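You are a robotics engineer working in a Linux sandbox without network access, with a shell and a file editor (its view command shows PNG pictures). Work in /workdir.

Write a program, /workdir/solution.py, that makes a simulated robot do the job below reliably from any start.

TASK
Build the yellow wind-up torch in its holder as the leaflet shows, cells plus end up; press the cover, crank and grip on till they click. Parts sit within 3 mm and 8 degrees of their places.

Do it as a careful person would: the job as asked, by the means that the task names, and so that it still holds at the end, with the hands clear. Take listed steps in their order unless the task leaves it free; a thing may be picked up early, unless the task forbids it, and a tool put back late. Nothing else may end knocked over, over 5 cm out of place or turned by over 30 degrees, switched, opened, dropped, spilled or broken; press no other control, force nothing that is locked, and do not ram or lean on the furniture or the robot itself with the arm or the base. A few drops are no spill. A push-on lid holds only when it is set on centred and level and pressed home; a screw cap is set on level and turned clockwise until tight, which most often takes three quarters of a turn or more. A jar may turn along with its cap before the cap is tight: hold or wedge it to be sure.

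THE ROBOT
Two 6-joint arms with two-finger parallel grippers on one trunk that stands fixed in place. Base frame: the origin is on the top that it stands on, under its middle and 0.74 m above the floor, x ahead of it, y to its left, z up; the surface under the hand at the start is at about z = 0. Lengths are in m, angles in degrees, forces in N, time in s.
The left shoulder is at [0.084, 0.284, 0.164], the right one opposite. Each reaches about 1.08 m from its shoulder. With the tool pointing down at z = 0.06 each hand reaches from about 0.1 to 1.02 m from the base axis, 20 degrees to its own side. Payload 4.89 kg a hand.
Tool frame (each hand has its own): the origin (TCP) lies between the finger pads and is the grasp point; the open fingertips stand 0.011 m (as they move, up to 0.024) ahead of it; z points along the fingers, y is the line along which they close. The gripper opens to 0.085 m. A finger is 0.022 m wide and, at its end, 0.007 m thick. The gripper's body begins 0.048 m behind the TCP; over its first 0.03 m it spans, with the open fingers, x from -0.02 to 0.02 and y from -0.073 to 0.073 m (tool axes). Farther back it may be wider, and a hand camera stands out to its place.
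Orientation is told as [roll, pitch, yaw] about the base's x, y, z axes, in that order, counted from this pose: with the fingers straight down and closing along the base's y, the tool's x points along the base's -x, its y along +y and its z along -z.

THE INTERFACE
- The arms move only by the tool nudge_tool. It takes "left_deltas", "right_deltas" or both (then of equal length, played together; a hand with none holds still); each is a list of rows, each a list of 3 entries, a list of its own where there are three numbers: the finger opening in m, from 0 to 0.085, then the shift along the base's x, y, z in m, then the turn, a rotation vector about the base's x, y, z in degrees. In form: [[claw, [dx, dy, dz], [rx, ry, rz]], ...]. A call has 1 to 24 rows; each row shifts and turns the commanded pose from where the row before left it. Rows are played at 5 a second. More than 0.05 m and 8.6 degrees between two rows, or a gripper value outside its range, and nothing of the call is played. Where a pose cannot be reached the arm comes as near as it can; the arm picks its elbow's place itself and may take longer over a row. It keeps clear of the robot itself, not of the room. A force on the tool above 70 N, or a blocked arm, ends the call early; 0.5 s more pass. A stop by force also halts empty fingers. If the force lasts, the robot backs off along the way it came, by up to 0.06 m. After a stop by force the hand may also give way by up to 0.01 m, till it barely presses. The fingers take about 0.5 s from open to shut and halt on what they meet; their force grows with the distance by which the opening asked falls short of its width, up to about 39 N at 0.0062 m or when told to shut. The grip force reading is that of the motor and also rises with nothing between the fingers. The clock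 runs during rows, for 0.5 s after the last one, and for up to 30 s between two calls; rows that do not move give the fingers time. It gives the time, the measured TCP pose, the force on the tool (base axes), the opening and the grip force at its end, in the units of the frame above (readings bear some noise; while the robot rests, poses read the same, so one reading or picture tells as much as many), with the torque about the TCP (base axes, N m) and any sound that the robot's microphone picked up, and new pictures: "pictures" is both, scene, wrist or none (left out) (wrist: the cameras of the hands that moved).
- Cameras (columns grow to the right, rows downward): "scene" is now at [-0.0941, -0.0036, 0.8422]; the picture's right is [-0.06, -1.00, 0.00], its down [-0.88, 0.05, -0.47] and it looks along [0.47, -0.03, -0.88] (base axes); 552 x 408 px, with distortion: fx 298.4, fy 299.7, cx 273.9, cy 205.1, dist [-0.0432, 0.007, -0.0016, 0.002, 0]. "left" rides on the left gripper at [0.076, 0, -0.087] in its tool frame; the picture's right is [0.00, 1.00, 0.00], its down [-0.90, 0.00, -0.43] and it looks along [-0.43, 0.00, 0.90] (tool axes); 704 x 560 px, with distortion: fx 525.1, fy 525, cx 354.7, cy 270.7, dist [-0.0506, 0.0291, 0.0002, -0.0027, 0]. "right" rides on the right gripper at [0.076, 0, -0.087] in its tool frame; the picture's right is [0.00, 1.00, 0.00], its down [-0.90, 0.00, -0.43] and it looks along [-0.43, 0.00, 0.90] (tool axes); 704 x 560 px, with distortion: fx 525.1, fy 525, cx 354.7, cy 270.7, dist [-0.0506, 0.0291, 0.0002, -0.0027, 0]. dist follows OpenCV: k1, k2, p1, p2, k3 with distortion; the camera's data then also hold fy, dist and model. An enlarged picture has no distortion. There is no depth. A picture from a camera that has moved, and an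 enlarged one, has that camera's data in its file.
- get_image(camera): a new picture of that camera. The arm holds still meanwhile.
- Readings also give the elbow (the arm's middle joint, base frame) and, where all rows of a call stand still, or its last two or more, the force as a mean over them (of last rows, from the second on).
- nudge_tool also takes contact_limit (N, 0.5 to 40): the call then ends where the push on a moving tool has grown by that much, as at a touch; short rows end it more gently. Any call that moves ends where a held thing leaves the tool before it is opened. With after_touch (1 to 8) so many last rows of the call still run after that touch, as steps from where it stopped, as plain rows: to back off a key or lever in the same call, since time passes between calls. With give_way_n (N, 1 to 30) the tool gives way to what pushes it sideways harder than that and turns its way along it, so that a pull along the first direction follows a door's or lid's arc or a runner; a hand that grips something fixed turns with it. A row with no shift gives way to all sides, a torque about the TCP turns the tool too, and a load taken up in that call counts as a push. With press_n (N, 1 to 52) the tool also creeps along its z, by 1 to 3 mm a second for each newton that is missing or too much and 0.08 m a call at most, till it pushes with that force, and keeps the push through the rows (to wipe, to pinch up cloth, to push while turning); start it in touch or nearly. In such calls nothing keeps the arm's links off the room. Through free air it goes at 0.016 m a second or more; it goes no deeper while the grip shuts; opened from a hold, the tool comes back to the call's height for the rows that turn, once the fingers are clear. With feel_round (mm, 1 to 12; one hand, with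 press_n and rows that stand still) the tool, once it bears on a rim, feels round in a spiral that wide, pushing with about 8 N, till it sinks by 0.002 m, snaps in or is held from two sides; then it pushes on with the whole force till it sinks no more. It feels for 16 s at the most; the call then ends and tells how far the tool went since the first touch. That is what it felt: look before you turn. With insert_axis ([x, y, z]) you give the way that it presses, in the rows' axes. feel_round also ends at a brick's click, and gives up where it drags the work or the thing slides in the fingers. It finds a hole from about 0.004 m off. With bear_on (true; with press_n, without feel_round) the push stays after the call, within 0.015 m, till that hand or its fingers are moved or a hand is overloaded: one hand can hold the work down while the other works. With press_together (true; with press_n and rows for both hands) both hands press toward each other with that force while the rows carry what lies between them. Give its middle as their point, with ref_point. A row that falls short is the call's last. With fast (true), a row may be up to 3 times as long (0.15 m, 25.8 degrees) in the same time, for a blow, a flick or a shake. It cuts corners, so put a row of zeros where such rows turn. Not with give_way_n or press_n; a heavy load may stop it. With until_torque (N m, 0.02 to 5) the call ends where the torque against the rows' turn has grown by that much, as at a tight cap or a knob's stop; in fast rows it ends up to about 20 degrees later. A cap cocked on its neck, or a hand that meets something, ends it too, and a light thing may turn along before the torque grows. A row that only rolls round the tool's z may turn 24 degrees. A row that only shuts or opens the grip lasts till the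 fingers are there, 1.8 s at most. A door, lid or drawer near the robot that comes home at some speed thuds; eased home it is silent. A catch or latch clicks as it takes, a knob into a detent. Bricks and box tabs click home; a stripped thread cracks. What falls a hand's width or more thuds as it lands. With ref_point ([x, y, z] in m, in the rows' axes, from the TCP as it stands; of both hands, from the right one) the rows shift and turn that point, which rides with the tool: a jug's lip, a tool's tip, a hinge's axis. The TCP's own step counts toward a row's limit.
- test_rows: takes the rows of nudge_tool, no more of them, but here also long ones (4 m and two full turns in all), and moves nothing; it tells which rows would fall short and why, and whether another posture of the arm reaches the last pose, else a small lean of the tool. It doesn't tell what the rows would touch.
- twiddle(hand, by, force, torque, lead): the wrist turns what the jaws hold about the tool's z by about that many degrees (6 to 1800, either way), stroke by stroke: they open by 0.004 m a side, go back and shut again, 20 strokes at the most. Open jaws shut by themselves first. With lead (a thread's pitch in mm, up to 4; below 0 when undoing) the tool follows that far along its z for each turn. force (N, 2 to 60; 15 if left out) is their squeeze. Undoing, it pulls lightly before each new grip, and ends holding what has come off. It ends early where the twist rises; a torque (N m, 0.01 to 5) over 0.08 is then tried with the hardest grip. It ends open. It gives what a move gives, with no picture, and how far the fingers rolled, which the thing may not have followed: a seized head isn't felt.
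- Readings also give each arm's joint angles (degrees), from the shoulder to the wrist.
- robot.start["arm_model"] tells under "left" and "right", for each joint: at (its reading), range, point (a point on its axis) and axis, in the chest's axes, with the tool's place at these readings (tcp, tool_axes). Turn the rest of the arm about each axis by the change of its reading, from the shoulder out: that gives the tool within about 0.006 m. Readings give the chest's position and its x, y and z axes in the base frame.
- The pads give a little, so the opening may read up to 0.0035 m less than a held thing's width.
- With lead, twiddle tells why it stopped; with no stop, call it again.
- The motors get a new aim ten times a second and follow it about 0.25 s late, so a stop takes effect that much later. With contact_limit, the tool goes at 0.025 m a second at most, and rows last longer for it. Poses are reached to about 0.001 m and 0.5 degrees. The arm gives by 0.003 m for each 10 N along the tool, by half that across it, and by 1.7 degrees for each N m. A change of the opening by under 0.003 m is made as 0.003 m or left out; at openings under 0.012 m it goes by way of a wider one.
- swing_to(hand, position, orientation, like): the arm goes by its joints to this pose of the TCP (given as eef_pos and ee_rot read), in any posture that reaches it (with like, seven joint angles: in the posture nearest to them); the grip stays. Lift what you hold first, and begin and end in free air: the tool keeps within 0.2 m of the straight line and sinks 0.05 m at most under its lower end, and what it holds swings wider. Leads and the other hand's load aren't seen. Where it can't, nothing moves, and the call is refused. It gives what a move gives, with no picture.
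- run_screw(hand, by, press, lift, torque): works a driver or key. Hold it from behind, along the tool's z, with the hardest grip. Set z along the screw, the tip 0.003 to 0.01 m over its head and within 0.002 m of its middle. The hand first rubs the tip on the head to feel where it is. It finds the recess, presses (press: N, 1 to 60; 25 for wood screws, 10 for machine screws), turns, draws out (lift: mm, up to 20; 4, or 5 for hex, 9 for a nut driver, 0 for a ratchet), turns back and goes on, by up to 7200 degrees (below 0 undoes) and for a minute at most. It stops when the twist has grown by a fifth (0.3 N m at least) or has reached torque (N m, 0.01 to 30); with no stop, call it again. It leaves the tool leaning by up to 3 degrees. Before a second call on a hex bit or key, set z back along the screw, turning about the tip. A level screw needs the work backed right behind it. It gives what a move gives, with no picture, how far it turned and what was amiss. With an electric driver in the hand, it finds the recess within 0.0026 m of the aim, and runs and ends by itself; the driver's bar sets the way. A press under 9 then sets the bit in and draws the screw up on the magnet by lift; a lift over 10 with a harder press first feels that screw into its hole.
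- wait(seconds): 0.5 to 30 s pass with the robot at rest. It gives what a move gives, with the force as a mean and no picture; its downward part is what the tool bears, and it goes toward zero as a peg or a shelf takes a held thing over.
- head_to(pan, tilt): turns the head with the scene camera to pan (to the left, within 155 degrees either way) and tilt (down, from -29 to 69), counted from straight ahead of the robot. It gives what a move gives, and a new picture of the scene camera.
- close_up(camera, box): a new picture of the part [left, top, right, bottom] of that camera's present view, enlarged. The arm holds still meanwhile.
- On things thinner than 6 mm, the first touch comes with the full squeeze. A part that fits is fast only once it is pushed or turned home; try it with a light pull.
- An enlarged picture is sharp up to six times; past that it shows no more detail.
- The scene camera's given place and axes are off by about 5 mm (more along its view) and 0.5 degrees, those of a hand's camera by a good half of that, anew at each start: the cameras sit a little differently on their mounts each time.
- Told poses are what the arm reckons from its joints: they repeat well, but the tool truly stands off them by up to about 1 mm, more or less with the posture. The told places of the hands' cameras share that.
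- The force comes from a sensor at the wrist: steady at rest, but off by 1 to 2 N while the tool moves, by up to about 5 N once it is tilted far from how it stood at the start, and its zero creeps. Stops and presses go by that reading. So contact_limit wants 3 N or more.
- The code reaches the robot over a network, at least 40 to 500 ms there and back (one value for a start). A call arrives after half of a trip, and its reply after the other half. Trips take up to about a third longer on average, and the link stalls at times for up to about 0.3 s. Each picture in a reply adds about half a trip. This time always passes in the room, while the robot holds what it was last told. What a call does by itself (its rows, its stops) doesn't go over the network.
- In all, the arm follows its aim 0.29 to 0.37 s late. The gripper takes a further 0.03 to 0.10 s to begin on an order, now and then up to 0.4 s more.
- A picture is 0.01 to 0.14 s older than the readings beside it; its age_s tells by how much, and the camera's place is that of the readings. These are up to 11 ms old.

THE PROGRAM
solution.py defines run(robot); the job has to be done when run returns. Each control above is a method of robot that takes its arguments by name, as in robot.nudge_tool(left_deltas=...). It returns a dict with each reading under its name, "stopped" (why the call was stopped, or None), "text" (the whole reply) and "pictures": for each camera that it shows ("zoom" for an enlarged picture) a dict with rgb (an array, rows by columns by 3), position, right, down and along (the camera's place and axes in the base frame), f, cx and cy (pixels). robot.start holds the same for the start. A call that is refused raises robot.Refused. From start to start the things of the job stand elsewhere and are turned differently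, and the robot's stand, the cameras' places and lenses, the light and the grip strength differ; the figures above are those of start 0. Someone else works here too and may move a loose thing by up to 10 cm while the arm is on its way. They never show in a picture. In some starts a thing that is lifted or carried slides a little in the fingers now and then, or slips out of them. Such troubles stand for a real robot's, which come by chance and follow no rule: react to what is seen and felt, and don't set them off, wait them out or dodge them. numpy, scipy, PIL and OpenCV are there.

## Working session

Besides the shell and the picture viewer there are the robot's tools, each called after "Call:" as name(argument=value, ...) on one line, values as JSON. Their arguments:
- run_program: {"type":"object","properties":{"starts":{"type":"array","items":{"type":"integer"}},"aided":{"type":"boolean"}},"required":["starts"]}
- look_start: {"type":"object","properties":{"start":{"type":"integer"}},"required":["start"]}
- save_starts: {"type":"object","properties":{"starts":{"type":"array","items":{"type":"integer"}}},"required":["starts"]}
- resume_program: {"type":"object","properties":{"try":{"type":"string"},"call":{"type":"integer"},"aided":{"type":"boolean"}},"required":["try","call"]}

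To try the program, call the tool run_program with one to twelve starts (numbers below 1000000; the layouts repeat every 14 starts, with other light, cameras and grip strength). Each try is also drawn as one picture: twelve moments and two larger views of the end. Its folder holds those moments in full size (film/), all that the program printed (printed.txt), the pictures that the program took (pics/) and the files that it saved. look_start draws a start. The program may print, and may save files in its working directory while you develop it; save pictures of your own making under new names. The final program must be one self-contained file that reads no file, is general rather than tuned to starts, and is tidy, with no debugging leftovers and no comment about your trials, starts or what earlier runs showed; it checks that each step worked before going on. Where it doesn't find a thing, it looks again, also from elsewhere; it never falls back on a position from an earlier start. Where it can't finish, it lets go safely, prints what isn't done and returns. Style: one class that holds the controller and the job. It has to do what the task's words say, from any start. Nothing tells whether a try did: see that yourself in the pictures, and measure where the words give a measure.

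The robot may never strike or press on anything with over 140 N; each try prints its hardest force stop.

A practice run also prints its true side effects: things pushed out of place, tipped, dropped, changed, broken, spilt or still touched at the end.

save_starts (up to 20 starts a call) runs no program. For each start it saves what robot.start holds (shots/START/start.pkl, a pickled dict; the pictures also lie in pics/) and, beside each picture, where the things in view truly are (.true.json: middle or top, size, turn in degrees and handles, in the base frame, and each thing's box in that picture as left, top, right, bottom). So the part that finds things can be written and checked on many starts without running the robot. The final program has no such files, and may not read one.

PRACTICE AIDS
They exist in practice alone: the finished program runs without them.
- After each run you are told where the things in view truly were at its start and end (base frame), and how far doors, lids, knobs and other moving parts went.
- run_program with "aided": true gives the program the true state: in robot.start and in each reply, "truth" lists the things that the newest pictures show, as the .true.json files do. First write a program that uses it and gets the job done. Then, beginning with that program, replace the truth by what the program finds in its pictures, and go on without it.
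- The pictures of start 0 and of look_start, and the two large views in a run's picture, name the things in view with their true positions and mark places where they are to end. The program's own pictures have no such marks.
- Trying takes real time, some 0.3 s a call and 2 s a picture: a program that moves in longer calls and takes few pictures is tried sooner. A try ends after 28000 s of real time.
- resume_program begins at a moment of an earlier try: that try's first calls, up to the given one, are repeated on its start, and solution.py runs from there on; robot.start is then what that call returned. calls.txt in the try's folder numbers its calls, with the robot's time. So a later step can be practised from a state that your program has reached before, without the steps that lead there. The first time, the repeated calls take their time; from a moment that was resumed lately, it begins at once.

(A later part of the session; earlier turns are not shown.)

```bash
cd /workdir && cat src/35_parts.py src/40_vision.py
```

```text
# The things of the job. Each one's frame has its origin on its underside and x toward the lens end.

PINS = {"white gear": (-42.0, 6.4, 14), "blue gear": (-24.4, -5.3, 18), "red gear": (-3.4, 4.1, 22)}
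CELL_ROWS = (16.4, -16.4, 0)

# Tints: brightness, redness and blueness beside the table's, and how much each of them varies.
GREY, PALE = ((-0.1, 0.05, -0.03), (0.45, 0.07, 0.07)), ((0.3, 0.07, -0.05), (0.3, 0.08, 0.08))
WHITE, BLACK = ((0.42, 0.08, -0.05), (0.2, 0.07, 0.07)), ((-0.75, 0.05, -0.03), (0.3, 0.12, 0.12))
RED, YELLOW = ((-0.3, 0.78, -0.1), (0.45, 0.25, 0.15)), ((0, 0.26, -1), (0.45, 0.15, 0.3))
BLUE, TEAL = ((-0.1, -0.26, 0.4), (0.4, 0.12, 0.15)), ((-0.17, -0.22, 0.06), (0.3, 0.08, 0.08))
METAL, GREEN = ((0.42, 0.09, -0.06), (0.3, 0.07, 0.07)), ((-0.5, -0.2, -0.18), (0.35, 0.15, 0.12))
BRASS = ((-0.1, 0.25, -0.7), (0.5, 0.15, 0.3))


def holder_shape():
    lugs = [block([(16, 8.7, 8), (16, 8.7, 13.3), (13.3, 5.8, 16.2)], (x, y))
            for x in (55.85, -48.1) for y in (32.7, -32.7)]
    lugs += [block([(8.8, 20.1, 8), (8.8, 20.1, 13.3), (5.8, 17.2, 16.2)], (x, 0)) for x in (79.6, -74.8)]
    return joined(block([(200, 96, 0), (200, 96, 6.5), (198.6, 94.8, 8)]), *lugs,
                  prism(np.array([(39.8, -39), (20.2, -32), (20.2, -46)]), 8, 8.2))


def case_shape():
    def rib(x, y, length, width, top, lead=1.4):
        narrowed = [max(size - 1.2 * lead / 1.4, 0.4) for size in (length, width)]
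        return block([(length, width, 3), (length, width, top - lead), (*narrowed, top)], (x, y))

    shapes = [loft([(torch_outline(), 0), (torch_outline(), 11), (torch_outline(3), 11), (torch_outline(3), 3),
                    (0 * torch_outline(), 3)]),
              lathe([(14.4, 3), (14.4, 8), (13.2, 8), (12.4, 6.5), (12.4, 3)], (-54.5, -8)),
              rib(34.3, 0, 1.7, 28, 9), rib(45, 0, 2.3, 28, 9), rib(62.3, 0, 1.5, 28, 9), rib(-68, 8.5, 2.8, 8, 17, 2.8)]
    shapes += [lathe([(3.8, 3), (3.8, z), (1.5, z), (1.5, z + 8), (0.6, z + 9.6), (0, z + 9.6)], (x, y), 18)
               for x, y, z in PINS.values()]
    for y in CELL_ROWS:
        shapes += [lathe([(8.65, 3), (8.65, 9), (7.42, 9), (7.42, 3)], (24.5, y), 24),
                   prism(circle(4, 18), 3, 3.1, (24.5, y))]
    for side in (-1, 1):
        shapes += [rib(39.5, side * 18.55, 8, 2.3, 9), rib(54, side * 19.55, 13, 2.3, 9),
                   rib(66.4, side * 20.7, 5.9, 2.5, 16, 2.4), rib(-10.5, side * 23.4, 8, 2.8, 17, 2.8),
                   rib(39.5, side * 23.4, 8, 2.8, 17, 2.8)]
    return joined(*shapes)


def gear_shape(teeth, smooth=False):
    pinion = prism(circle(5.2), 3, 12)
    return joined(cogs(teeth, 0, 3, smooth), pinion if smooth else without_edges(pinion), prism(circle(1.72), 11.9, 12.01))


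def red_gear_shape(teeth, smooth=False):
    return joined(cogs(teeth, 0, 3, smooth), lathe([(6, 3), (6, 11), (4, 11), (4, 23.6), (2.85, 25.5), (0, 25.5)]))


def dynamo_shape(teeth, smooth=False):
    return joined(lathe([(11.4, 0), (12.1, 0.8), (12.1, 9.3), (11.5, 10), (0, 10)]), cogs(teeth, 10, 20, smooth))


def rest_shape():
    ribs = [block([(3.2, 25, 4), (3.2, 25, 7.5), (1.8, 24, 9)], (x, 0)) for x in (-25.4, -14.6, 14.6, 25.4)]
    return joined(prism(rectangle(68, 52), 0, 4), without_edges(joined(*ribs)))


def board_shape():
    return joined(prism(rectangle(8, 34), 0, 7), prism(rectangle(1.6, 33), 7, 20), prism(rectangle(8, 10), 16, 22),
                  lathe([(1.6, 22), (1.6, 26.8), (0.8, 28), (0, 28)], count=18))


def reflector_shape():
    return joined(prism(rectangle(14.8, 36), 0, 26), prism(np.array([(5.3, 0), (-4.7, 7.1), (-4.7, -7.1)]), 26, 26.1))


def cover_shape():
    return joined(loft([(torch_outline(), 0), (torch_outline(), 24), (torch_outline(1), 27), (0 * torch_outline(), 27)], (-0.3, 0)),
                  prism(circle(5.2), 26.9, 27.05, (-3.15, 4.1)), prism(circle(6.15), 26.9, 27.05, (39.75, 0)))


def crank_shape():
    end = np.roll(circle(6, 24), 8, axis=0)[:17] + (30, 0)
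    return joined(lathe([(8, 0), (8, 10.35), (7, 11.4), (0, 11.4)]), prism(np.vstack([(4, -5.5), end, (4, 5.5)]), 0, 7),
                  lathe([(2.5, 7), (2.5, 14), (1.35, 15.2), (0, 15.2)], (30, 0), 18))


def cell_shape(afar=False):
    body = lathe([(6.4, 0), (7.15, 0.75), (7.15, 14.9), (6.45, 15.6), (2, 15.6), (2, 17.1), (0, 17.1)])
    if afar:
        return joined(without_edges(body), prism(circle(7.1), 15.2, 15.3))
    return joined(body, lathe([(7.16, 10.8), (7.16, 10.81)]))


def kind(shape, tints, period=0, host="case", seat=(0, 0, 0), entry=0, holds=(), press=None, clicks=False,
         rough=None, afar=None, teeth=0):
    """period: the turn that looks the same (0 if round). seat: its place on its host. entry: how far above
    that place it first meets its guides. holds: x, fingertip height, width, and the hand's yaw (None for any).
    press: x and height of the spot where it may be pushed home. rough: its shape without teeth.
    afar: the edges that show from afar."""
    rough = rough or shape
    cloud = cloud_of(rough)
    return SimpleNamespace(
        shape=shape, rough=rough, afar=afar or rough, tints=np.array(tints), cloud=cloud, low=cloud.min(axis=0), high=cloud.max(axis=0),
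        large=cloud[:, 0].max() > 0.05, period=period, teeth=teeth, host=host, seat=frame(MM * np.array(seat)), entry=entry * MM, clicks=clicks,
        press=press and MM * np.array([press[0], 0, press[1]]),
        holds=[SimpleNamespace(x=x * MM, height=height * MM, width=width * MM, yaw=yaw, cost=rank + abs(x) / 10)
               for rank, (x, height, width, yaw) in enumerate(holds)])


def toothed(shape, teeth, tints, **traits):
    return kind(shape(teeth), tints, rough=shape(teeth, True), teeth=teeth, **traits)


CELLS = [f"cell {number}" for number in (1, 2, 3)]
KINDS = {
    "holder": kind(holder_shape(), [TEAL], 360, None),
    "rest": kind(rest_shape(), [PALE, WHITE], 180, None),
    "case": kind(case_shape(), [GREY], 360, "holder", (2.45, 0, 8), 8.4,
                 [(x, 2.5, 56, 0) for x in (0, 18, -18, -27, 34)], (-3.4, 31.6)),
    **{name: kind(cell_shape(), [METAL, GREEN], seat=(24.5, y, 3), entry=6, afar=cell_shape(True),
                  holds=[(0, 7.5, 14, None), (0, 9.3, 14, None)], press=(0, 17.1)) for name, y in zip(CELLS, CELL_ROWS)},
    "dynamo": toothed(dynamo_shape, 13, [METAL, BRASS], seat=(-54.5, -8, 3), entry=5, holds=[(0, 11.8, 8, None)],
                      press=(0, 20)),
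    **{name: toothed(gear_shape, teeth, [tint], seat=PINS[name], entry=9.6, holds=[(0, 5, 10, None)], press=(0, 12))
       for name, teeth, tint in (("white gear", 50, WHITE), ("blue gear", 53, BLUE))},
    "red gear": toothed(red_gear_shape, 60, [RED], seat=PINS["red gear"], entry=9.6, holds=[(0, 4.7, 12, None)],
                        press=(0, 25.5)),
    "board": kind(board_shape(), [BLACK, GREEN, BRASS, METAL], 180, seat=(39.5, 0, 3), entry=6,
                  holds=[(0, 17.9, 8, 90), (0, 15, 33, 0)]),
    "button": kind(lathe([(5, 0), (5, 15.5), (3.2, 17.5), (0, 17.5)]), [RED], host="board", seat=(0, 0, 22), entry=6,
                   holds=[(0, 5, 10, None)]),
    "lens": kind(joined(prism(rectangle(5.6, 38), 0, 26.4), prism(rectangle(5.65, 38.05), 26.4, 28)), [PALE, WHITE], 180,
                 seat=(66.3, 0, 3), entry=13, holds=[(0, 16, 5.6, 90), (0, 17, 38, 0)], press=(0, 28)),
    "reflector": kind(reflector_shape(), [GREY, METAL], 360, seat=(53.9, 0, 3), entry=6, holds=[(-3, 16, 36, 0)],
                      press=(0, 26)),
    "cover": kind(cover_shape(), [YELLOW], 360, seat=(0, 0, 11), entry=12,
                  holds=[(x, 8, 56, 0) for x in (0, 20, -20, 40, -45)], press=(17, 27), clicks=True),
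    "crank": kind(crank_shape(), [BLACK], 360, "red gear", (0, 0, 17), 8,
                  [(0, 2.5, 16, 0), (17, 2, 11, 0), (30, 8, 5, None)], (0, 11.4), True),
    "grip": kind(lathe([(7, 0), (7, 14), (5.5, 15.5), (0, 15.5)]), [YELLOW], host="crank", seat=(30, 0, 7), entry=8.2,
                 holds=[(0, 4, 14, None)], press=(0, 15.5), clicks=True),
}
SLOTS = [frame((0.02, 0, 0.004)), frame((-0.02, 0, 0.004))]
LOOKING_ORDER = ["cover", "case", "rest", "board", "lens", "red gear", "blue gear", "white gear", "crank", "reflector",
                 "dynamo", "grip", "button", *CELLS]
STEPS = [name for name, entry in KINDS.items() if entry.host]
TAKING_PLAY, LEAVING_PLAY = 0.012, 0.004
TILTS = ((10, -10, 20, -20), (30, -30, 42, -42))
TABLE_AREA = np.array([(-0.12, -0.48), (0.46, 0.48)])


# What stands in the scene camera's way, and the lower part of the leaflet, which leans back along its x.
ROBOT_SHAPE = joined(lathe([(50, 0), (50, 55), (0, 55)]), prism(rectangle(174, 53), 86, 106, (-18, 0)),
                     loft([(circle(19), 100), (circle(19) + (-113, 0), 700)]),
                     *(lathe([(76, 0), (76, 30), (62, 60), (62, 240), (0, 240)], (60, y)) for y in (-420, 420)))
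OFF_THE_TABLE = prism(rectangle(1400, 400), -1, 0, (0, -420))
LEAFLET_LEAN = frame(pitch=30)
LEAFLET = placed(prism(rectangle(2, 424), 0, 303, (1, 0)), LEAFLET_LEAN)
LEAFLET_FOOT = placed(prism(rectangle(2, 424), 0, 110, (1, 0)), LEAFLET_LEAN)
LEAFLET_FOOT.edges = LEAFLET_FOOT.edges[LEAFLET_FOOT.edges[:, :2, 2].min(axis=1) < 0.01]


# Fitting shapes to pictures by their edges. A spread tells how freely a pose may shift along and turn about
# the base's axes (mm, then degrees).

LEVEL, FREE = (2, 2, 0.05, 0.02, 0.02, 2), (3, 3, 3, 5, 5, 3)
UPRIGHT = 15


def make_view(rgb, camera, focal, centre):
    """A picture without distortion, with its camera's pose and its colour gradients."""
    image = cv2.GaussianBlur(np.sqrt(rgb.astype(np.float32) + 4), (0, 0), 0.9)
    image *= 10 / np.median(image)
    slopes = [cv2.Sobel(image, cv2.CV_32F, dx, 1 - dx, scale=1 / 8) for dx in (1, 0)]
    return SimpleNamespace(rgb=rgb, camera=camera, focal=focal, centre=np.array(centre), slopes=slopes, hidden=[],
                           faint=max(0.03, 2.5 * float(np.median(np.linalg.norm(slopes[0], axis=2)))))


def reduced(view, factor):
    rgb = cv2.resize(view.rgb, None, fx=1 / factor, fy=1 / factor, interpolation=cv2.INTER_AREA)
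    result = make_view(rgb, view.camera, view.focal / factor, (view.centre + 0.5) / factor - 0.5)
    result.hidden = view.hidden
    return result


def project(view, points):
    local = apply(inverse(view.camera), points)
    return local[..., :2] / np.maximum(local[..., 2:], MM) * view.focal + view.centre


def back_project(view, pixel, height):
    ray = view.camera[:3, :3] @ np.append((pixel - view.centre) / view.focal, 1)
    return view.camera[:3, 3] + ray * (height - view.camera[2, 3]) / ray[2]


def pixel_size(view, point):
    return np.linalg.norm(point - view.camera[:3, 3]) / view.focal


def in_picture(view, pixels):
    return ((pixels > 3) & (pixels < np.array(view.rgb.shape[1::-1]) - 4)).all(axis=-1)


def sample(image, pixels):
    pixels = np.asarray(pixels, np.float32)
    return cv2.remap(image, pixels[..., 0], pixels[..., 1], cv2.INTER_LINEAR, borderMode=cv2.BORDER_CONSTANT)


def unhidden(eye, points, triangles):
    corners, rays = triangles - eye, points - eye
    corners = corners[np.abs(np.linalg.det(corners)) > 1e-13]
    u, v, w = np.linalg.inv(corners).transpose(2, 0, 1) @ rays.T
    return ~((np.minimum(np.minimum(u, v), w) >= 0) & (u + v + w > 1 + 0.3 * MM / np.linalg.norm(rays, axis=1))).any(0)


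def edge_marks(view, shape, pose, count=500):
    """Points, in the shape's frame, along the creases and outlines that the view should show."""
    eye = apply(inverse(pose), view.camera[:3, 3])
    start, end, first, second = np.moveaxis(shape.edges, 1, 0)
    facing = [((eye - start) * normal).sum(axis=1) > 0 for normal in (first, second)]
    outline = facing[0] != facing[1]
    index = np.flatnonzero(outline | (facing[0] & ((first * second).sum(axis=1) < 0.87)))
    ends = project(view, apply(pose, shape.edges[index, :2]))
    lengths = np.linalg.norm(ends[:, 1] - ends[:, 0], axis=1)
    near = (ends.max(axis=1) > 0).all(axis=1) & (ends.min(axis=1) < view.rgb.shape[1::-1]).all(axis=1)
    sums = np.cumsum(np.append(0, lengths * near))
    spots = np.arange(0.5, sums[-1], max(sums[-1] / count, 1.5))
    which = np.searchsorted(sums, spots) - 1
    index, share = index[which], (spots - sums[which]) / lengths[which]
    points = start[index] + share[:, None] * (end - start)[index]
    tangents = unit(ends[which, 1] - ends[which, 0])
    triangles = np.concatenate([shape.triangles, *(apply(inverse(pose), other) for other in view.hidden)])
    seen = in_picture(view, project(view, apply(pose, points))) & unhidden(eye, points, triangles)
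    return SimpleNamespace(points=points[seen], normals=tangents[seen, ::-1] * (1, -1), index=index[seen],
                           share=share[seen], weights=np.where(outline[index[seen]], 1.0, 0.6))


def edge_strength(slopes, normals):
    """How strongly the picture changes along the normals, and not across them."""
    x, y = normals[..., :1], normals[..., 1:]
    return np.maximum(np.linalg.norm(slopes[0] * x + slopes[1] * y, axis=-1)
                      - np.linalg.norm(slopes[1] * x - slopes[0] * y, axis=-1), 0)


def edge_offsets(view, marks, pose, reach):
    """For each mark the way in pixels to the likeliest edge, its weight, and the pixels per metre of shift."""
    points = apply(pose, marks.points)
    pixels = project(view, points)
    steps = np.arange(-reach - 1, reach + 2)
    spots = pixels[:, None] + steps[:, None] * marks.normals[:, None]
    strength = edge_strength([sample(slope, spots) for slope in view.slopes], marks.normals[:, None])
    before, middle, after = strength[:, :-2], strength[:, 1:-1], strength[:, 2:]
    clarity = middle ** 2 / (middle ** 2 + (2 * view.faint) ** 2) * ((middle > before) & (middle >= after))
    best = np.arange(len(points)), (clarity * np.exp(-(steps[1:-1] / reach) ** 2)).argmax(axis=1)
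    bend = np.minimum(before[best] - 2 * middle[best] + after[best], -1e-9)
    offsets = steps[1:-1][best[1]] + np.clip(0.5 * (before[best] - after[best]) / bend, -0.5, 0.5)
    depth = (points - view.camera[:3, 3]) @ view.camera[:3, 2]
    gain = np.column_stack([marks.normals * view.focal, -((pixels - view.centre) * marks.normals).sum(axis=1)])
    weights = marks.weights * clarity[best] / (1 + (offsets / (0.4 * reach)) ** 2) ** 2
    return SimpleNamespace(points=points, offsets=offsets, weights=weights, clarity=clarity[best],
                           gain=gain @ view.camera[:3, :3].T / depth[:, None])


def twisted(pose, twist):
    """A pose after a shift and a turn (radians) about its origin."""
    result = moved(pose, twist[:3])
    result[:3, :3] = Rotation.from_rotvec(twist[3:]).as_matrix() @ pose[:3, :3]
    return result


def twist_gain(found, pose):
    return np.hstack([found.gain, np.cross(found.points - pose[:3, 3], found.gain)])


def support(views, shape, pose):
    """The share of a shape's visible edges that the views bear out."""
    hits = total = 1e-9
    for view in views:
        marks = edge_marks(view, shape, pose)
        if len(marks.points):
            found = edge_offsets(view, marks, pose, 3)
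            hits += marks.weights @ (found.clarity * np.exp(-(found.offsets / 1.5) ** 2))
            total += marks.weights.sum()
    return hits / max(total, 20)


def refine(views, shape, pose, spread, reaches=(6, 4, 3, 2, 2)):
    """Draws a pose onto the views' edges."""
    scale = np.array(spread, float) * np.repeat([MM, np.pi / 180], 3)
    total = np.zeros(6)
    for round_, reach in enumerate(np.repeat(reaches, 2)):
        if round_ % 4 == 0:
            marks = [edge_marks(view, shape, pose) for view in views]
        matrix, vector = 40 * np.eye(6), -40 * total
        for view, mark in zip(views, marks):
            if len(mark.points):
                found = edge_offsets(view, mark, pose, reach)
                gain = twist_gain(found, pose) * scale
                matrix += gain.T @ (gain * found.weights[:, None])
                vector += gain.T @ (found.offsets * found.weights)
        step = np.linalg.solve(matrix, vector)
        total += step
        pose = twisted(pose, step * scale)
    return pose


def edge_maps(view, directions=12):
    if not hasattr(view, "maps"):
        maps = []
        for normal in circle(1, 2 * directions)[:directions].astype(np.float32):
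            strength = edge_strength(view.slopes, normal)
            clarity = strength ** 2 / (strength ** 2 + (2 * view.faint) ** 2)
            maps.append(clarity * strength / (cv2.dilate(strength, np.ones((3, 3))) + 1e-6))
        view.maps = np.array(maps)
    return view.maps


def candidates(view, shape, poses, reach, peaks=1):
    """Shifts some poses level by up to reach (m) to where they suit the view; gives (pose, score), the best first."""
    size = pixel_size(view, poses[0][:3, 3])
    if reach / size > 45:
        return candidates(reduced(view, 2), shape, poses, reach, peaks)
    span = int(np.ceil(reach / size))
    maps = np.pad(edge_maps(view), ((0, 0), (span, span), (span, span)), constant_values=0.1)
    fits, away = [(poses[0], 0.0)], 0.02 * np.linspace(-1, 1, 2 * span + 1) ** 2
    for pose in poses:
        marks = edge_marks(view, shape, pose, 300)
        if len(marks.points) < 20:
            continue
        points = apply(pose, marks.points)
        bins = np.rint(np.arctan2(marks.normals[:, 1], marks.normals[:, 0]) / np.pi * len(maps)).astype(int) % len(maps)
        scores = sum(weight * maps[k, v:v + 2 * span + 1, u:u + 2 * span + 1]
                     for (u, v), k, weight in zip(np.rint(project(view, points)).astype(int), bins, marks.weights))
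        scores = cv2.GaussianBlur(scores, (0, 0), 0.7) / marks.weights.sum() - away - away[:, None]
        middle = points.mean(axis=0)
        for peak in summits(scores, 5)[:peaks]:
            spot = back_project(view, project(view, middle) + peak[::-1] - span, middle[2])
            fits.append((moved(pose, spot - middle), scores[tuple(peak)]))
    return sorted(fits, key=lambda fit: -fit[1])


def summits(values, width):
    """The indices at which an array is highest within a width, the highest first."""
    peaks = np.argwhere(values == ndimage.maximum_filter(values, width))
    return peaks[np.argsort(-values[tuple(peaks.T)])]


def search(view, shape, poses, reach):
    return candidates(view, shape, poses, reach)[0]


def distinct(entry, fits, count, gap):
    """The first few poses of some fits that differ by more than a gap."""
    points, poses = corners_of(entry) * (1 if entry.period else UP), []
    for pose, _ in fits:
        if len(poses) < count and all(np.abs(apply(pose, points) - apply(other, points)).max() > gap for other in poses):
            poses.append(pose)
    return poses


def coarsened(view, pose, size):
    """The view with pixels that span about size (mm) at a pose."""
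    factor = size * MM / pixel_size(view, pose[:3, 3])
    return reduced(view, factor) if factor > 1.2 else view


def turned(pose, yaws):
    return [pose @ frame(yaw=yaw) for yaw in yaws]


def corners_of(entry, margin=0.0):
    extra = np.array([margin, margin, 0])
    return np.array(list(itertools.product(*zip(entry.low - extra, entry.high + extra))))


def turns_of(entry, limit, spacing=1.5 * MM):
    """Yaws within a limit, so close together that the thing's ends move by about the spacing."""
    if not entry.period:
        return [0.0]
    step = np.degrees(spacing / np.abs(corners_of(entry)[:, :2]).max())
    return step * np.arange(-round(limit / step), round(limit / step) + 1)


def is_close(view, pose):
    return pixel_size(view, pose[:3, 3]) < 0.3 * MM


def settle(view, entry, pose, spread):
    """From a pose that is right to a millimetre or so to the exact one, and how well that fits."""
    medium = coarsened(view, pose, 0.22)
    shape, teeth = (entry.shape, entry.teeth) if is_close(view, pose) else (entry.afar, 0)
    spread = np.array(spread) * (1, 1, 1, 1, 1, bool(entry.period or teeth or tilt_of(pose) > UPRIGHT))
    pose = search(medium, shape, turned(pose, np.arange(-3, 3) * 60 / teeth if teeth else [0]), 1.5 * MM)[0]
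    pose = refine([medium], shape, pose, spread, (3,) if teeth else (5, 4, 3))
    pose = search(view, shape, [pose], 0.5 * MM)[0]
    pose = refine([view], shape, pose, spread, (4, 3, 2, 2))
    return pose, support([medium], shape, pose)


def match(view, entry, pose, reach, turn, spread=LEVEL):
    """Finds a thing within reach (m) and turn (degrees) of a pose; gives its pose and how well that fits."""
    poses = [twisted(pose, np.append(np.zeros(5), np.radians(yaw))) for yaw in turns_of(entry, turn)]
    close = is_close(view, pose)
    fits = candidates(coarsened(view, pose, 0.5), entry.rough if close else entry.afar, poses, reach, 3)
    fits = [fit for fit in fits if fit[1] >= 0.8 * fits[0][1]]
    return max((settle(view, entry, pose, spread) for pose in distinct(entry, fits, 3 if close else 1, 1.5 * MM)),
               key=lambda fit: fit[1])


def fit_mount(mount, pads, sightings):
    """The camera's mount and the holder's level pose that best suit what the camera saw: the pose of the
    finger pads in its own frame, and pairs of the hand's pose and the holder's pose in its own frame."""
    first = sightings[0][0] @ mount @ sightings[0][1]

    def poses(values):
        return (twisted(mount, values[:6] * np.repeat([3 * MM, 0.007], 3)),
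                frame((*(first[:2, 3] + values[6:8] * MM), 0), yaw_of(first) + values[8]))

    def misfit(values):
        trial, holder = poses(values)
        errors = [values[:6], np.hstack(difference(trial @ pads, np.eye(4))) / (0.3 * MM, 0.1 * MM, 0.7 * MM, 1, 1, 0.3)]
        errors += [np.hstack(difference(hand @ trial @ seen, holder)) / np.repeat([0.3 * MM, 0.4], 3)
                   for hand, seen in sightings]
        return np.concatenate(errors)

    return poses(least_squares(misfit, np.zeros(9), loss="soft_l1", f_scale=2).x)


def camera_of(picture):
    camera = frame(picture["position"])
    camera[:3, :3] = Rotation.from_matrix(np.transpose([picture[k] for k in ("right", "down", "along")])).as_matrix()
    return camera


def enlarge(robot, name, lens, camera, points):
    """An enlarged view that holds some points, as far as the camera sees them."""
    size = np.array(lens["rgb"].shape[1::-1])
    pixels = project(SimpleNamespace(camera=camera, focal=lens["f"], centre=np.array([lens["cx"], lens["cy"]])), points)
    low, high = np.clip(pixels.min(axis=0), 0, size), np.clip(pixels.max(axis=0), 0, size)
    half = size / 2 * np.clip(((high - low + 8) / size).max(), 1 / (6 if name == "scene" else 3.5), 1)
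    middle = np.clip((low + high) / 2, half, size - half)
    picture = robot.close_up(camera=name, box=[int(v) for v in (*(middle - half), *(middle + half))])["pictures"]["zoom"]
    return make_view(picture["rgb"], camera, picture["f"], (picture["cx"], picture["cy"]))
```

```bash
cd /workdir && cat src/45_survey.py src/50_grasps.py
```

```text
# Finding things anywhere on the table.

def overhead(views, low, high, size=0.7 * MM):
    """One view straight down on a stretch of the table, from views that were taken from the same place."""
    camera = frame(views[0].camera[:3, 3], roll=180)
    x, y = np.meshgrid(np.arange(low[0], high[0], size), np.arange(high[1], low[1], -size))
    rgb, inside = np.zeros((*x.shape, 3), np.uint8), np.zeros(x.shape)
    for view in views:
        view = coarsened(view, frame(view.camera[:3, 3] * (1, 1, 0)), 0.7 * size / MM)
        pixels = project(view, np.dstack([x, y, 0 * x]))
        margin = np.minimum(pixels, np.array(view.rgb.shape[1::-1]) - 1 - pixels).min(axis=2)
        rgb[margin > inside] = sample(view.rgb, pixels)[margin > inside]
        inside = np.maximum(inside, margin)
    rgb[inside <= 0] = np.median(rgb[inside > 0], axis=0)
    view = make_view(rgb, camera, camera[2, 3] / size, ((camera[0, 3] - low[0]) / size, (high[1] - camera[1, 3]) / size))
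    view.free = ndimage.binary_erosion(inside > 0, iterations=3)
    view.tints = tints_of(view)
    return view


def tints_of(view):
    """Brightness, redness and blueness, as logarithms of their ratios to those of the view's free table."""
    logs = np.log(cv2.GaussianBlur(view.rgb.astype(np.float32), (0, 0), 0.8) + 12)
    logs -= np.median(logs[view.free], axis=0)
    return np.dstack([logs.mean(axis=2), logs[..., 0] - logs[..., 1], logs[..., 2] - logs[..., 1]])


def silhouette(view, triangles, margin=0.0):
    """The pixels that some triangles cover, widened by a margin (m)."""
    mask = np.zeros(view.rgb.shape[:2], np.uint8)
    for corners in np.rint(project(view, triangles)).clip(-9999, 9999).astype(np.int32):
        cv2.fillConvexPoly(mask, corners, 1)
    return cv2.distanceTransform(1 - mask, cv2.DIST_L2, 3) <= margin * view.focal / view.camera[2, 3]


def hide(view, triangles, margin):
    """Marks something as known: it may hide other things, and none of them is looked for there."""
    view.hidden = [*view.hidden, triangles]
    view.free &= ~silhouette(view, triangles, margin)


def likeness(tints, entry):
    return np.max([np.exp(-(((tints - mean) / scatter) ** 2).sum(axis=-1) / 2) for mean, scatter in entry.tints], axis=0)


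def guesses(view, entry, count=6):
    """Rough poses of a thing at the spots of an overhead view where its colour is strongest."""
    length, middle = (entry.high - entry.low)[:2].max(), (entry.high + entry.low) / 2
    span = length * view.focal / view.camera[2, 3]
    cue = likeness(view.tints, entry) * view.free
    if likeness(np.zeros(3), entry) > 0.01:
        cue *= cv2.dilate(edge_maps(view).max(axis=0), np.ones((5, 5))) ** 3
    cue = cv2.GaussianBlur(cue, (0, 0), span / 4)
    for peak in [peak for peak in summits(cue, int(0.7 * span))[:count] if cue[tuple(peak)] > 0.03]:
        spot = frame(back_project(view, peak[::-1], middle[2]) * (1, 1, 0))
        yaws = turns_of(entry, entry.period / 2, max(1.5 * MM, length / 45))
        poses = [pose @ frame(-middle * (1, 1, 0)) for pose in turned(spot, yaws)]
        yield search(coarsened(view, spot, length / MM / 70), entry.afar, poses, length / 4 + 4 * MM)[0]


def match_either_way(view, entry, pose, reach, turn, spread=LEVEL):
    """Like match, but a thing with unlike ends may also lie the other way round."""
    fits = [match(view, entry, pose, reach, turn, spread)]
    if entry.period == 360:
        other = fits[0][0] @ frame((entry.low + entry.high) * (1, 1, 0), 180)
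        fits.append(match(view, entry, other, 8 * MM, 3, spread))
    if DEBUG and len(fits) > 1: DEBUG.append(('ways', fits[0][1], fits[1][1]))
    return max(fits, key=lambda fit: fit[1])


def recognise(view, entry, poses, spread=LEVEL):
    """The best of some rough poses, made exact, at which a thing's edges and colours are there; else None."""
    best, best_merit = None, 0.0
    for pose in poses:
        pose, score = match_either_way(view, entry, pose, 3 * MM, 3, spread)
        covered = silhouette(view, apply(pose, entry.rough.triangles))
        seen = covered & view.free
        colour = likeness(view.tints[seen], entry).mean() if seen.sum() > 0.2 * covered.sum() else 0
        merit = score * min(1.0, colour / 0.4) * in_picture(view, project(view, apply(pose, corners_of(entry)))).all()
        if DEBUG: DEBUG.append((pose, score, colour, merit))
        if merit > max(0.4, best_merit):
            best, best_merit = pose, merit
        if best_merit > 0.62 and not DEBUG:
            break
    return best


def find_loose(view, names, earlier):
    """The poses of some things that stand upright in an overhead view, or in the slots of the rest."""
    poses = {}

    def look_for(name, seeds):
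        pose = recognise(view, KINDS[name], seeds) if name in names and name not in poses else None
        if pose is not None:
            poses[name] = pose
            for other in ("board", "lens") if name == "rest" else ():
                look_for(other, [pose @ slot for slot in SLOTS])
            hide(view, apply(pose, KINDS[name].rough.triangles), 2 * MM)

    for name, pose in earlier.items():
        look_for(name, [pose])
    for name in names:
        look_for(name, guesses(view, KINDS[name]))
    return poses


def find_holder(view):
    """The holder's pose; its height, which follows from its size, tells how far off the camera's height is."""
    entry, spread = KINDS["holder"], (3, 3, 8, 0.02, 0.02, 2)
    pose = recognise(view, entry, guesses(view, entry))
    if pose is None:
        return None
    spots = [back_project(view, project(view, pose[:3, 3]), height * MM) for height in (-20, -10, 0, 10, 20)]
    fits = [match_either_way(view, entry, frame(spot, yaw_of(pose)), 2 * MM, 0, spread) for spot in spots]
    return max(fits, key=lambda fit: fit[1])[0]


def find_leaflet(wide, holder):
    """The leaflet stands at the holder's side and faces it; its pose is that of its lower edge."""
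    seed = holder @ frame((0, 0.21, 0), 90)
    view = overhead([wide], seed[:2, 3] - 0.4, seed[:2, 3] + 0.4, 3 * MM)
    view.hidden = [ROBOT_SHAPE.triangles]
    pose, score = search(view, LEAFLET_FOOT, turned(seed, np.arange(-14, 14.1, 0.7)), 0.1)
    return pose if score > 0.35 else None


# Taking hold of a part however it lies, and setting it down nearer to upright.

PITCHES = (-42, -28, -14, 0, 14, 28, 42, 53, 64)
UPS = circle(1, 360)[:, ::-1] * (-1, 1)


def outline_points(points):
    """The corners of the outline of some points as seen along y."""
    return points[cv2.convexHull(np.float32(points[:, ::2]), returnPoints=False).ravel()]


def resting_pitches(outline):
    """For each whole degree of pitch about y, the pitch to which a body with an outline about its centre rolls."""
    heights = -(outline[:, ::2] @ UPS.T).min(axis=0)
    following = (np.arange(360) + np.argmin([np.roll(heights, 1), heights - 1e-9, np.roll(heights, -1)], axis=0) - 1) % 360
    for _ in range(8):
        following = following[following]
    return following


def settings(entry, in_hand, width):
    """Pitches of the hand at which a held part can be let go on the table: how far from upright it will
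    then lie, how risky that is, and the pitch; the best first."""
    points = apply(in_hand, entry.cloud)
    outline, centre = outline_points(points), points.mean(axis=0)
    pitches, rests = np.arange(PITCHES[0], PITCHES[-1] + 1), resting_pitches(outline - centre)
    lowest, tips = [(corners[:, ::2] @ UPS[pitches].T).min(axis=0) for corners in (outline, fingertips(width, width))]
    tilts = np.degrees(np.arccos(np.clip(UPS[rests[pitches]] @ in_hand[::2, 2], -1, 1)))
    sure = np.abs(wrapped(rests[pitches - 7] - rests[pitches + 7])) < 8
    falls = np.abs(wrapped(rests[pitches] - pitches))
    risks = falls / 8 + np.abs(pitches - 8) / 30 + 4 * np.exp((lowest - tips) / MM)
    usable = np.flatnonzero((sure | (abs(in_hand[1, 2]) > 0.9)) & (tips > lowest + 0.3 * MM))
    return sorted(((tilts[k] * (tilts[k] > UPRIGHT), risks[k], pitches[k]) for k in usable), key=lambda row: row[0] / 8 + row[1])


def pinch_at(points):
    """For a part's points in the frame of a hand, the middle and the width of what the pads would close on and
    how far inside their rims they would touch it; None unless that is a pair of faces opposite each other."""
    inside = np.min([0.011 - np.abs(points[:, 0]), points[:, 2], 0.033 - points[:, 2]], axis=0)
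    under, near = inside > 0, points[inside > -2 * MM, 1]
    if not under.any():
        return None
    ends = points[under, 1].min(), points[under, 1].max()
    faces = [under & (np.abs(points[:, 1] - end) < 0.4 * MM) for end in ends]
    patch = (np.minimum(*(points[face, ::2].max(axis=0) for face in faces))
             - np.maximum(*(points[face, ::2].min(axis=0) for face in faces)))
    depth = min(inside[face].mean() for face in faces)
    if np.ptp(near) > np.ptp(ends) + 0.6 * MM or patch.min() < 0 or patch.max() < 2.4 * MM or depth < 1.4 * MM:
        return None
    return np.mean(ends), np.ptp(ends), min(depth, patch.max() / 2)


def pinches(entry, pose):
    """Poses of the hand that pinch a part in any attitude, each with the width held and how firmly."""
    points = apply(pose, cloud_of(entry.rough, MM * (1 + entry.large)))
    count = 4 if entry.period else 24
    axes = np.vstack([np.column_stack([circle(1, count), np.zeros(count)]), UP, -UP]) @ pose[:3, :3].T
    slopes = np.abs(axes[:, 2])
    for axis, pitch in itertools.product(axes[slopes < max(0.25, slopes.min() + 0.1)], PITCHES):
        hand = np.eye(4)
        hand[:3, :2] = np.column_stack([unit(np.cross(axis, UP)), axis])
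        hand[:3, 2] = np.cross(hand[:3, 0], axis)
        hand = hand @ frame(pitch=pitch)
        local = apply(inverse(hand), points)
        middle, breadth = (local[:, 1].min() + local[:, 1].max()) / 2, np.ptp(local[:, 1])
        if breadth > FULL_OPENING - TAKING_PLAY:
            continue
        tips = fingertips(breadth, breadth + TAKING_PLAY) * (1, 1, 0)
        for x in np.linspace(local[:, 0].min() - 0.006, local[:, 0].max() + 0.006, 9):
            deepest = (points[:, 2].min() + 1.3 * MM - apply(hand, tips + (x, middle, 0))[:, 2].min()) / hand[2, 2]
            deepest = max(deepest, local[:, 2].max() - 0.03)
            for z in deepest + MM * np.array([0, 2.5, 5.5, 9, 14, 20]):
                found = pinch_at(local - (x, 0, z))
                if found and found[1] > 4 * MM:
                    yield hand @ frame((x, found[0], z + tip_depth(found[1]))), found[1], found[2]


def extent(entry, pose):
    points = apply(pose, entry.cloud)
    return points.min(axis=0), points.max(axis=0)


def grounded(entry, attitude):
    """The pose in which a part with an attitude touches the table, with its middle over the origin."""
    low, high = extent(entry, attitude)
    return moved(attitude, -np.append((low + high)[:2] / 2, low[2]))
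```

```bash
cd /workdir && cat src/60_motion.py
```

```text
class TorchBuilder:
    """Finds the parts, plans the arms' motions and carries out the leaflet's steps."""

    def __init__(self, robot):
        self.robot = robot
        self.reading = robot.start
        self.opening = {hand: FULL_OPENING for hand in HANDS}
        self.hand = None
        self.leaflet = None
        self.scene_error = np.eye(4)
        self.random = np.random.default_rng(0)
        self.lenses = robot.start["pictures"]
        self.mounts = {hand: inverse(self.pose(hand)) @ camera_of(self.lenses[hand]) for hand in HANDS}
        self.calibrated = set()
        self.poses, self.last_seen = {}, {}
        self.built = []
        self.held = self.held_width = self.in_hand = self.sight_bias = None
        self.snaps = 0
        self.shunned = []

    # Readings

    def pose(self, hand=None):
        hand = hand or self.hand
        roll, pitch, yaw = self.reading[hand + "_ee_rot"]
        return frame(self.reading[hand + "_eef_pos"], yaw, pitch, roll)

    def joints(self, hand):
        return np.delete(self.reading[hand + "_joint angles"], 2)

    def state(self):
        return state_from_joints(self.hand, self.joints(self.hand))

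    def flipped(self):
        return self.joints(self.hand)[4] < 0

    def force(self):
        return np.array(self.reading[self.hand + "_contact_force"])

    def width(self):
        return self.reading[self.hand + "_gripper_width"]

    # Planning

    def leaflet_slab(self):
        sheet = self.poses["holder"] @ self.leaflet @ LEAFLET_LEAN
        return slab(sheet @ frame((0.1, 0, 0.152)), (0.2, 0.43, 0.304), 0, 0.008)

    def obstacles(self, hand, other_joints=PARKED):
        other = HANDS[hand == "left"]
        foot = ARM_BASE * MIRROR[other]
        result = [*MAST, *bay_round(self.poses["holder"]), self.leaflet_slab(),
                  rod(foot * (1, 1, 0), foot * (1, 1, 1.45), 0.062, 0.006)]
        for start, end, radius in arm_links(other, other_joints)[0]:
            extra = 0.7 * radius * unit(end[0] - start[0])
            result.append(rod(start[0] - extra, end[0] + extra, radius, 0.008))
        tool = arm_links(other, other_joints)[1][0]
        result.append(slab(tool @ frame((-0.035, 0, 0.06)), (0.16, 0.15, 0.17), 0.03, 0.01))
        return result

    def clearance(self, hand, states, obstacles, low, spheres, reaching=False):
        """For each state the least gap between arm and obstacles. The low ones count for wrist and hand only,
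        and not for fingers that are reaching in between them."""
        joints = joints_from_states(hand, states)
        gaps = np.full(len(joints), -1.0)
        valid = ~np.isnan(joints[:, 0])
        if valid.any():
            capsules, poses = arm_links(hand, joints[valid])
            arm, arm_radii = capsule_spheres(capsules)
            tool = np.einsum("nij,mj->nmi", poses[:, :3, :3], spheres[:, :3]) + poses[:, None, :3, 3]
            centres, radii = np.hstack([arm, tool]), np.hstack([arm_radii, spheres[:, 3]])
            foot = ARM_BASE * MIRROR[hand]
            pedestals = [rod(foot * (1, 1, 0), foot * (1, 1, 1.45), 0.062, 0.006), *FEET]
            counted = np.hstack([np.arange(len(arm_radii)) >= 28, (spheres[:, 2] > 0.05) | (not reaching)])
            outer = (slab_distances(obstacles, centres).min(axis=2) - radii).min(axis=1)
            near = (slab_distances(pedestals, centres[:, 35:]).min(axis=2) - radii[35:]).min(axis=1)
            lower = (slab_distances(low, centres[:, counted]).min(axis=2) - radii[counted]).min(axis=1)
            own = np.linalg.norm(centres[:, 35:, None] - arm[:, None, :14], axis=3)
            own = (own - radii[35:, None] - arm_radii[:14]).min(axis=(1, 2)) - 0.008
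            slack = np.hstack([np.repeat([0, 0.002, 0.007], [28, 14, 7]), spheres[:, 4]]) + 0.004
            gaps[valid] = np.min([outer, near, lower, own, zone_gaps(hand, centres, radii - slack)], axis=0)
        return gaps

    @staticmethod
    def steps_between(start, end):
        change = np.abs(end - start)
        count = max(np.linalg.norm(change[:3]) / 0.012, change[3:5].max() / 2.5, change[5] / 7, 1)
        return np.linspace(start, end, int(np.ceil(count)) + 1)[1:]

    def route(self, goal, is_free, samples):
        """Corner states of a free path from the present state, found by two trees growing together."""
        start = self.state()

        def reach(source, target):
            steps = self.steps_between(source, target)
            done = 0
            for first in range(0, len(steps), 12):
                free = is_free(steps[first:first + 12])
                done += int(np.argmin(np.append(free, False)))
                if not free.all():
                    break
            return done == len(steps), steps[done - 1] if done else None

        if reach(start, goal)[0]:
            return [goal]
        trees = [[[start]], [[goal]]]
        for turn, target in enumerate(samples):
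            joined = []
            for tree in trees[::1 if turn % 2 else -1]:
                branch = min(tree, key=lambda path: np.linalg.norm((path[-1] - target) * STATE_WEIGHTS))
                arrived, last = reach(branch[-1], target)
                if last is None:
                    break
                tree.append(branch + [last])
                target = last
                joined.append(arrived)
            if len(joined) == 2 and joined[1]:
                path = trees[0][-1] + trees[1][-1][-2::-1]
                corners, index = [], 0
                while index < len(path) - 1:
                    index = next(k for k in range(len(path) - 1, index, -1)
                                 if k == index + 1 or reach(path[index], path[k])[0])
                    corners.append(path[index])
                return corners
        return []

    def path_to(self, goal, opening, onward=()):
        """The hand's poses along a free path to a state, such that the arm can also go on to some further
        poses; None if there is none."""
        hand, ends = self.hand, np.array([self.state(), goal])
        obstacles, low = self.obstacles(hand), self.low_obstacles()
        spheres = np.vstack([hand_spheres(opening), self.load_spheres()])
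        gaps = self.clearance(hand, ends, obstacles, low, spheres)
        if gaps[1] < -0.004:
            return None
        level = (180, -90) if self.flipped() else (0, 90)
        for margin, widening in ((0.002, 0.15), (0.008, 0.15), (0.014, 0.1), (0, 0)):
            def is_free(states):
                away = np.linalg.norm((states[:, None] - ends) * STATE_WEIGHTS, axis=2)
                least = np.minimum((gaps - 0.002 + widening * away).min(axis=1), margin)
                return self.clearance(hand, states, obstacles, low, spheres) >= least

            samples = self.random.uniform([-0.04, -0.34, 0.085, 0, 0, -170], [0.34, 0.34, 0.14, 0, 0, 170], (250, 6))
            samples[:, 3:5] = np.array([level, level, *ends[:, 3:5]])[self.random.integers(4, size=len(samples))]
            states = [ends[0]]
            for corner in self.route(goal, is_free, samples):
                steps = self.steps_between(states[-1], corner)
                stride = 1 if abs(corner[5] - states[-1][5]) > 4 * len(steps) else 2
                states += [*steps[::-stride][::-1], corner]
            if len(states) > 1:
                path = arm_links(hand, joints_from_states(hand, states[1:]))[1]
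                if self.playable([*path[::-(len(path) // 20 + 1)][::-1], *onward], opening):
                    return path
        return None

    def playable(self, poses, opening):
        """Asks the robot whether the working arm can follow some poses."""
        rows = [[float(opening), *(part.tolist() for part in difference(*pair))]
                for pair in zip([self.pose(), *poses], poses)]
        try:
            text = self.robot.test_rows(**{self.hand + "_deltas": rows})["text"]
        except self.robot.Refused:
            return False
        self.say("  test_rows", len(rows), text[:150]) if "fall short" in text else 0
        return "fall short" not in text

    # Moving

    def nudge(self, rows, **options):
        """Plays rows of (shift, turn) with the present opening; ends at the first stop."""
        rows = [[float(self.opening[self.hand]), [float(v) for v in shift], [float(v) for v in turn]]
                for shift, turn in rows]
        for first in range(0, len(rows), 24):
            self.reading = self.robot.nudge_tool(**{self.hand + "_deltas": rows[first:first + 24]}, **options)
            self.snaps += "snap" in str(self.reading.get("heard"))
            self.say("heard", self.reading.get("heard"), "stopped", self.reading["stopped"]) if self.reading.get("heard") or self.reading["stopped"] else 0
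            if self.reading["stopped"]:
                break
        return self.reading["stopped"]

    @staticmethod
    def rows_along(poses, step=0.04):
        rows = []
        for pose, following in zip(poses, poses[1:]):
            shift, turn = difference(pose, following)
            count = int(np.ceil(max(np.linalg.norm(shift) / step, np.linalg.norm(turn) / 8, 1e-6)))
            rows += [(shift / count, turn / count)] * count
        return rows

    def move(self, goal, step=0.04, **options):
        return self.nudge(self.rows_along([self.pose(), goal], step), **options)

    def rest(self, seconds=0.5):
        self.reading = self.robot.wait(seconds=seconds)

    def swing(self, hand, joints):
        pose = arm_links(hand, joints)[1][0]
        self.reading = self.robot.swing_to(
            hand=hand, position=pose[:3, 3].tolist(), like=np.insert(joints, 2, 0).tolist(),
            orientation=Rotation.from_matrix(pose[:3, :3]).as_euler("xyz", degrees=True).tolist())
        if self.reading["stopped"]:
            raise RuntimeError(f"the {hand} arm was stopped: {self.reading['stopped']}")

    def swing_through(self, hand, waypoints):
        for joints in waypoints:
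            start = self.joints(hand)
            change = np.abs(joints - start)
            count = int(np.ceil(max(change[4] / 61, change[:4].max() / 75, 1e-6)))
            for step in np.linspace(start, joints, count + 1)[1:]:
                self.swing(hand, step)

    def park_both(self):
        for hand in HANDS:
            self.swing_through(hand, [np.array([20, 0, 40, 40, 90, 0.0]), PARKED])

    def park(self):
        if self.hand:
            self.leave_table()
            self.swing_through(self.hand, [PARKED])
            self.hand = None

    def leave_table(self):
        way = WAY_OUT[self.flipped()]
        if not self.travel_to_state(state_from_joints(self.hand, way[-1])):
            raise RuntimeError(f"the {self.hand} arm found no way back from the table")
        self.swing_through(self.hand, way[-2::-1])

    def use_arm(self, hand, flipped):
        """Brings an arm over the table in the given posture, after parking the other one."""
        if hand == self.hand and flipped == self.flipped():
            return
        if hand == self.hand:
            self.leave_table()
        else:
            self.park()
            self.hand = hand
            self.swing_through(hand, WAY_OUT[flipped][:1])
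        self.swing_through(hand, WAY_OUT[flipped][1:])

    def state_at(self, pose):
        return state_from_pose(self.hand, pose, self.flipped())

    def travel(self, goal, onward=()):
        return self.travel_to_state(self.state_at(goal), onward)

    def travel_to_state(self, goal, onward=()):
        """Takes the working hand to a state along a free path; tells whether it got there."""
        path = self.path_to(goal, self.opening[self.hand], onward)
        if path is None or self.nudge(self.rows_along([self.pose(), *path], 0.02 if self.held else 0.04)):
            self.say("travel failed", "no path" if path is None else "stopped", goal * 1000)
            return False
        shift, turn = difference(self.pose(), path[-1])
        self.say("travel fell short", shift * 1000, turn) if np.linalg.norm(shift) >= 0.004 or np.linalg.norm(turn) >= 2 else 0
        return np.linalg.norm(shift) < 0.004 and np.linalg.norm(turn) < 2

    def glide(self, goal, step=0.04, via=(), **options):
        """Moves straight to a pose and trims what is left over; tells whether it got there."""
        if self.nudge(self.rows_along([self.pose(), *via, goal], step) + [STILL], **options):
            return False
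        for _ in range(2):
            shift, turn = difference(self.pose(), goal)
            if np.linalg.norm(shift) > 4 * MM or np.linalg.norm(turn) > 3:
                return False
            shift, turn = on_grid(shift, SHIFT_GRID), on_grid(turn, TURN_GRID)
            if not shift.any() and not turn.any():
                break
            if self.nudge([(shift, turn), STILL], **options):
                return False
        return True

    def aim(self, goal, point):
        """Leans the hand by a hair, so that a point of it comes to lie plumb with where a pose would have it."""
        (x, y, _), lever = apply(goal, point) - apply(self.pose(), point), -(self.pose()[:3, :3] @ point)[2]
        turn = np.clip(on_grid(np.degrees([y / lever, -x / lever, 0]), TURN_GRID), -1, 1)
        if turn.any():
            self.nudge([(np.zeros(3), turn), STILL])

    def lower(self, depth, limit, step=MM):
        """Goes straight down by up to depth, till the push has grown by limit; tells whether it met something."""
        return bool(self.nudge([(-step * UP, np.zeros(3))] * max(1, round(depth / step)) + [STILL], contact_limit=limit))

    def rise(self, height, step=0.02):
        return self.move(moved(self.pose(), height * UP), step)

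    def set_fingers(self, opening):
        self.opening[self.hand] = min(opening, FULL_OPENING)
        self.nudge([STILL] * 3)
```

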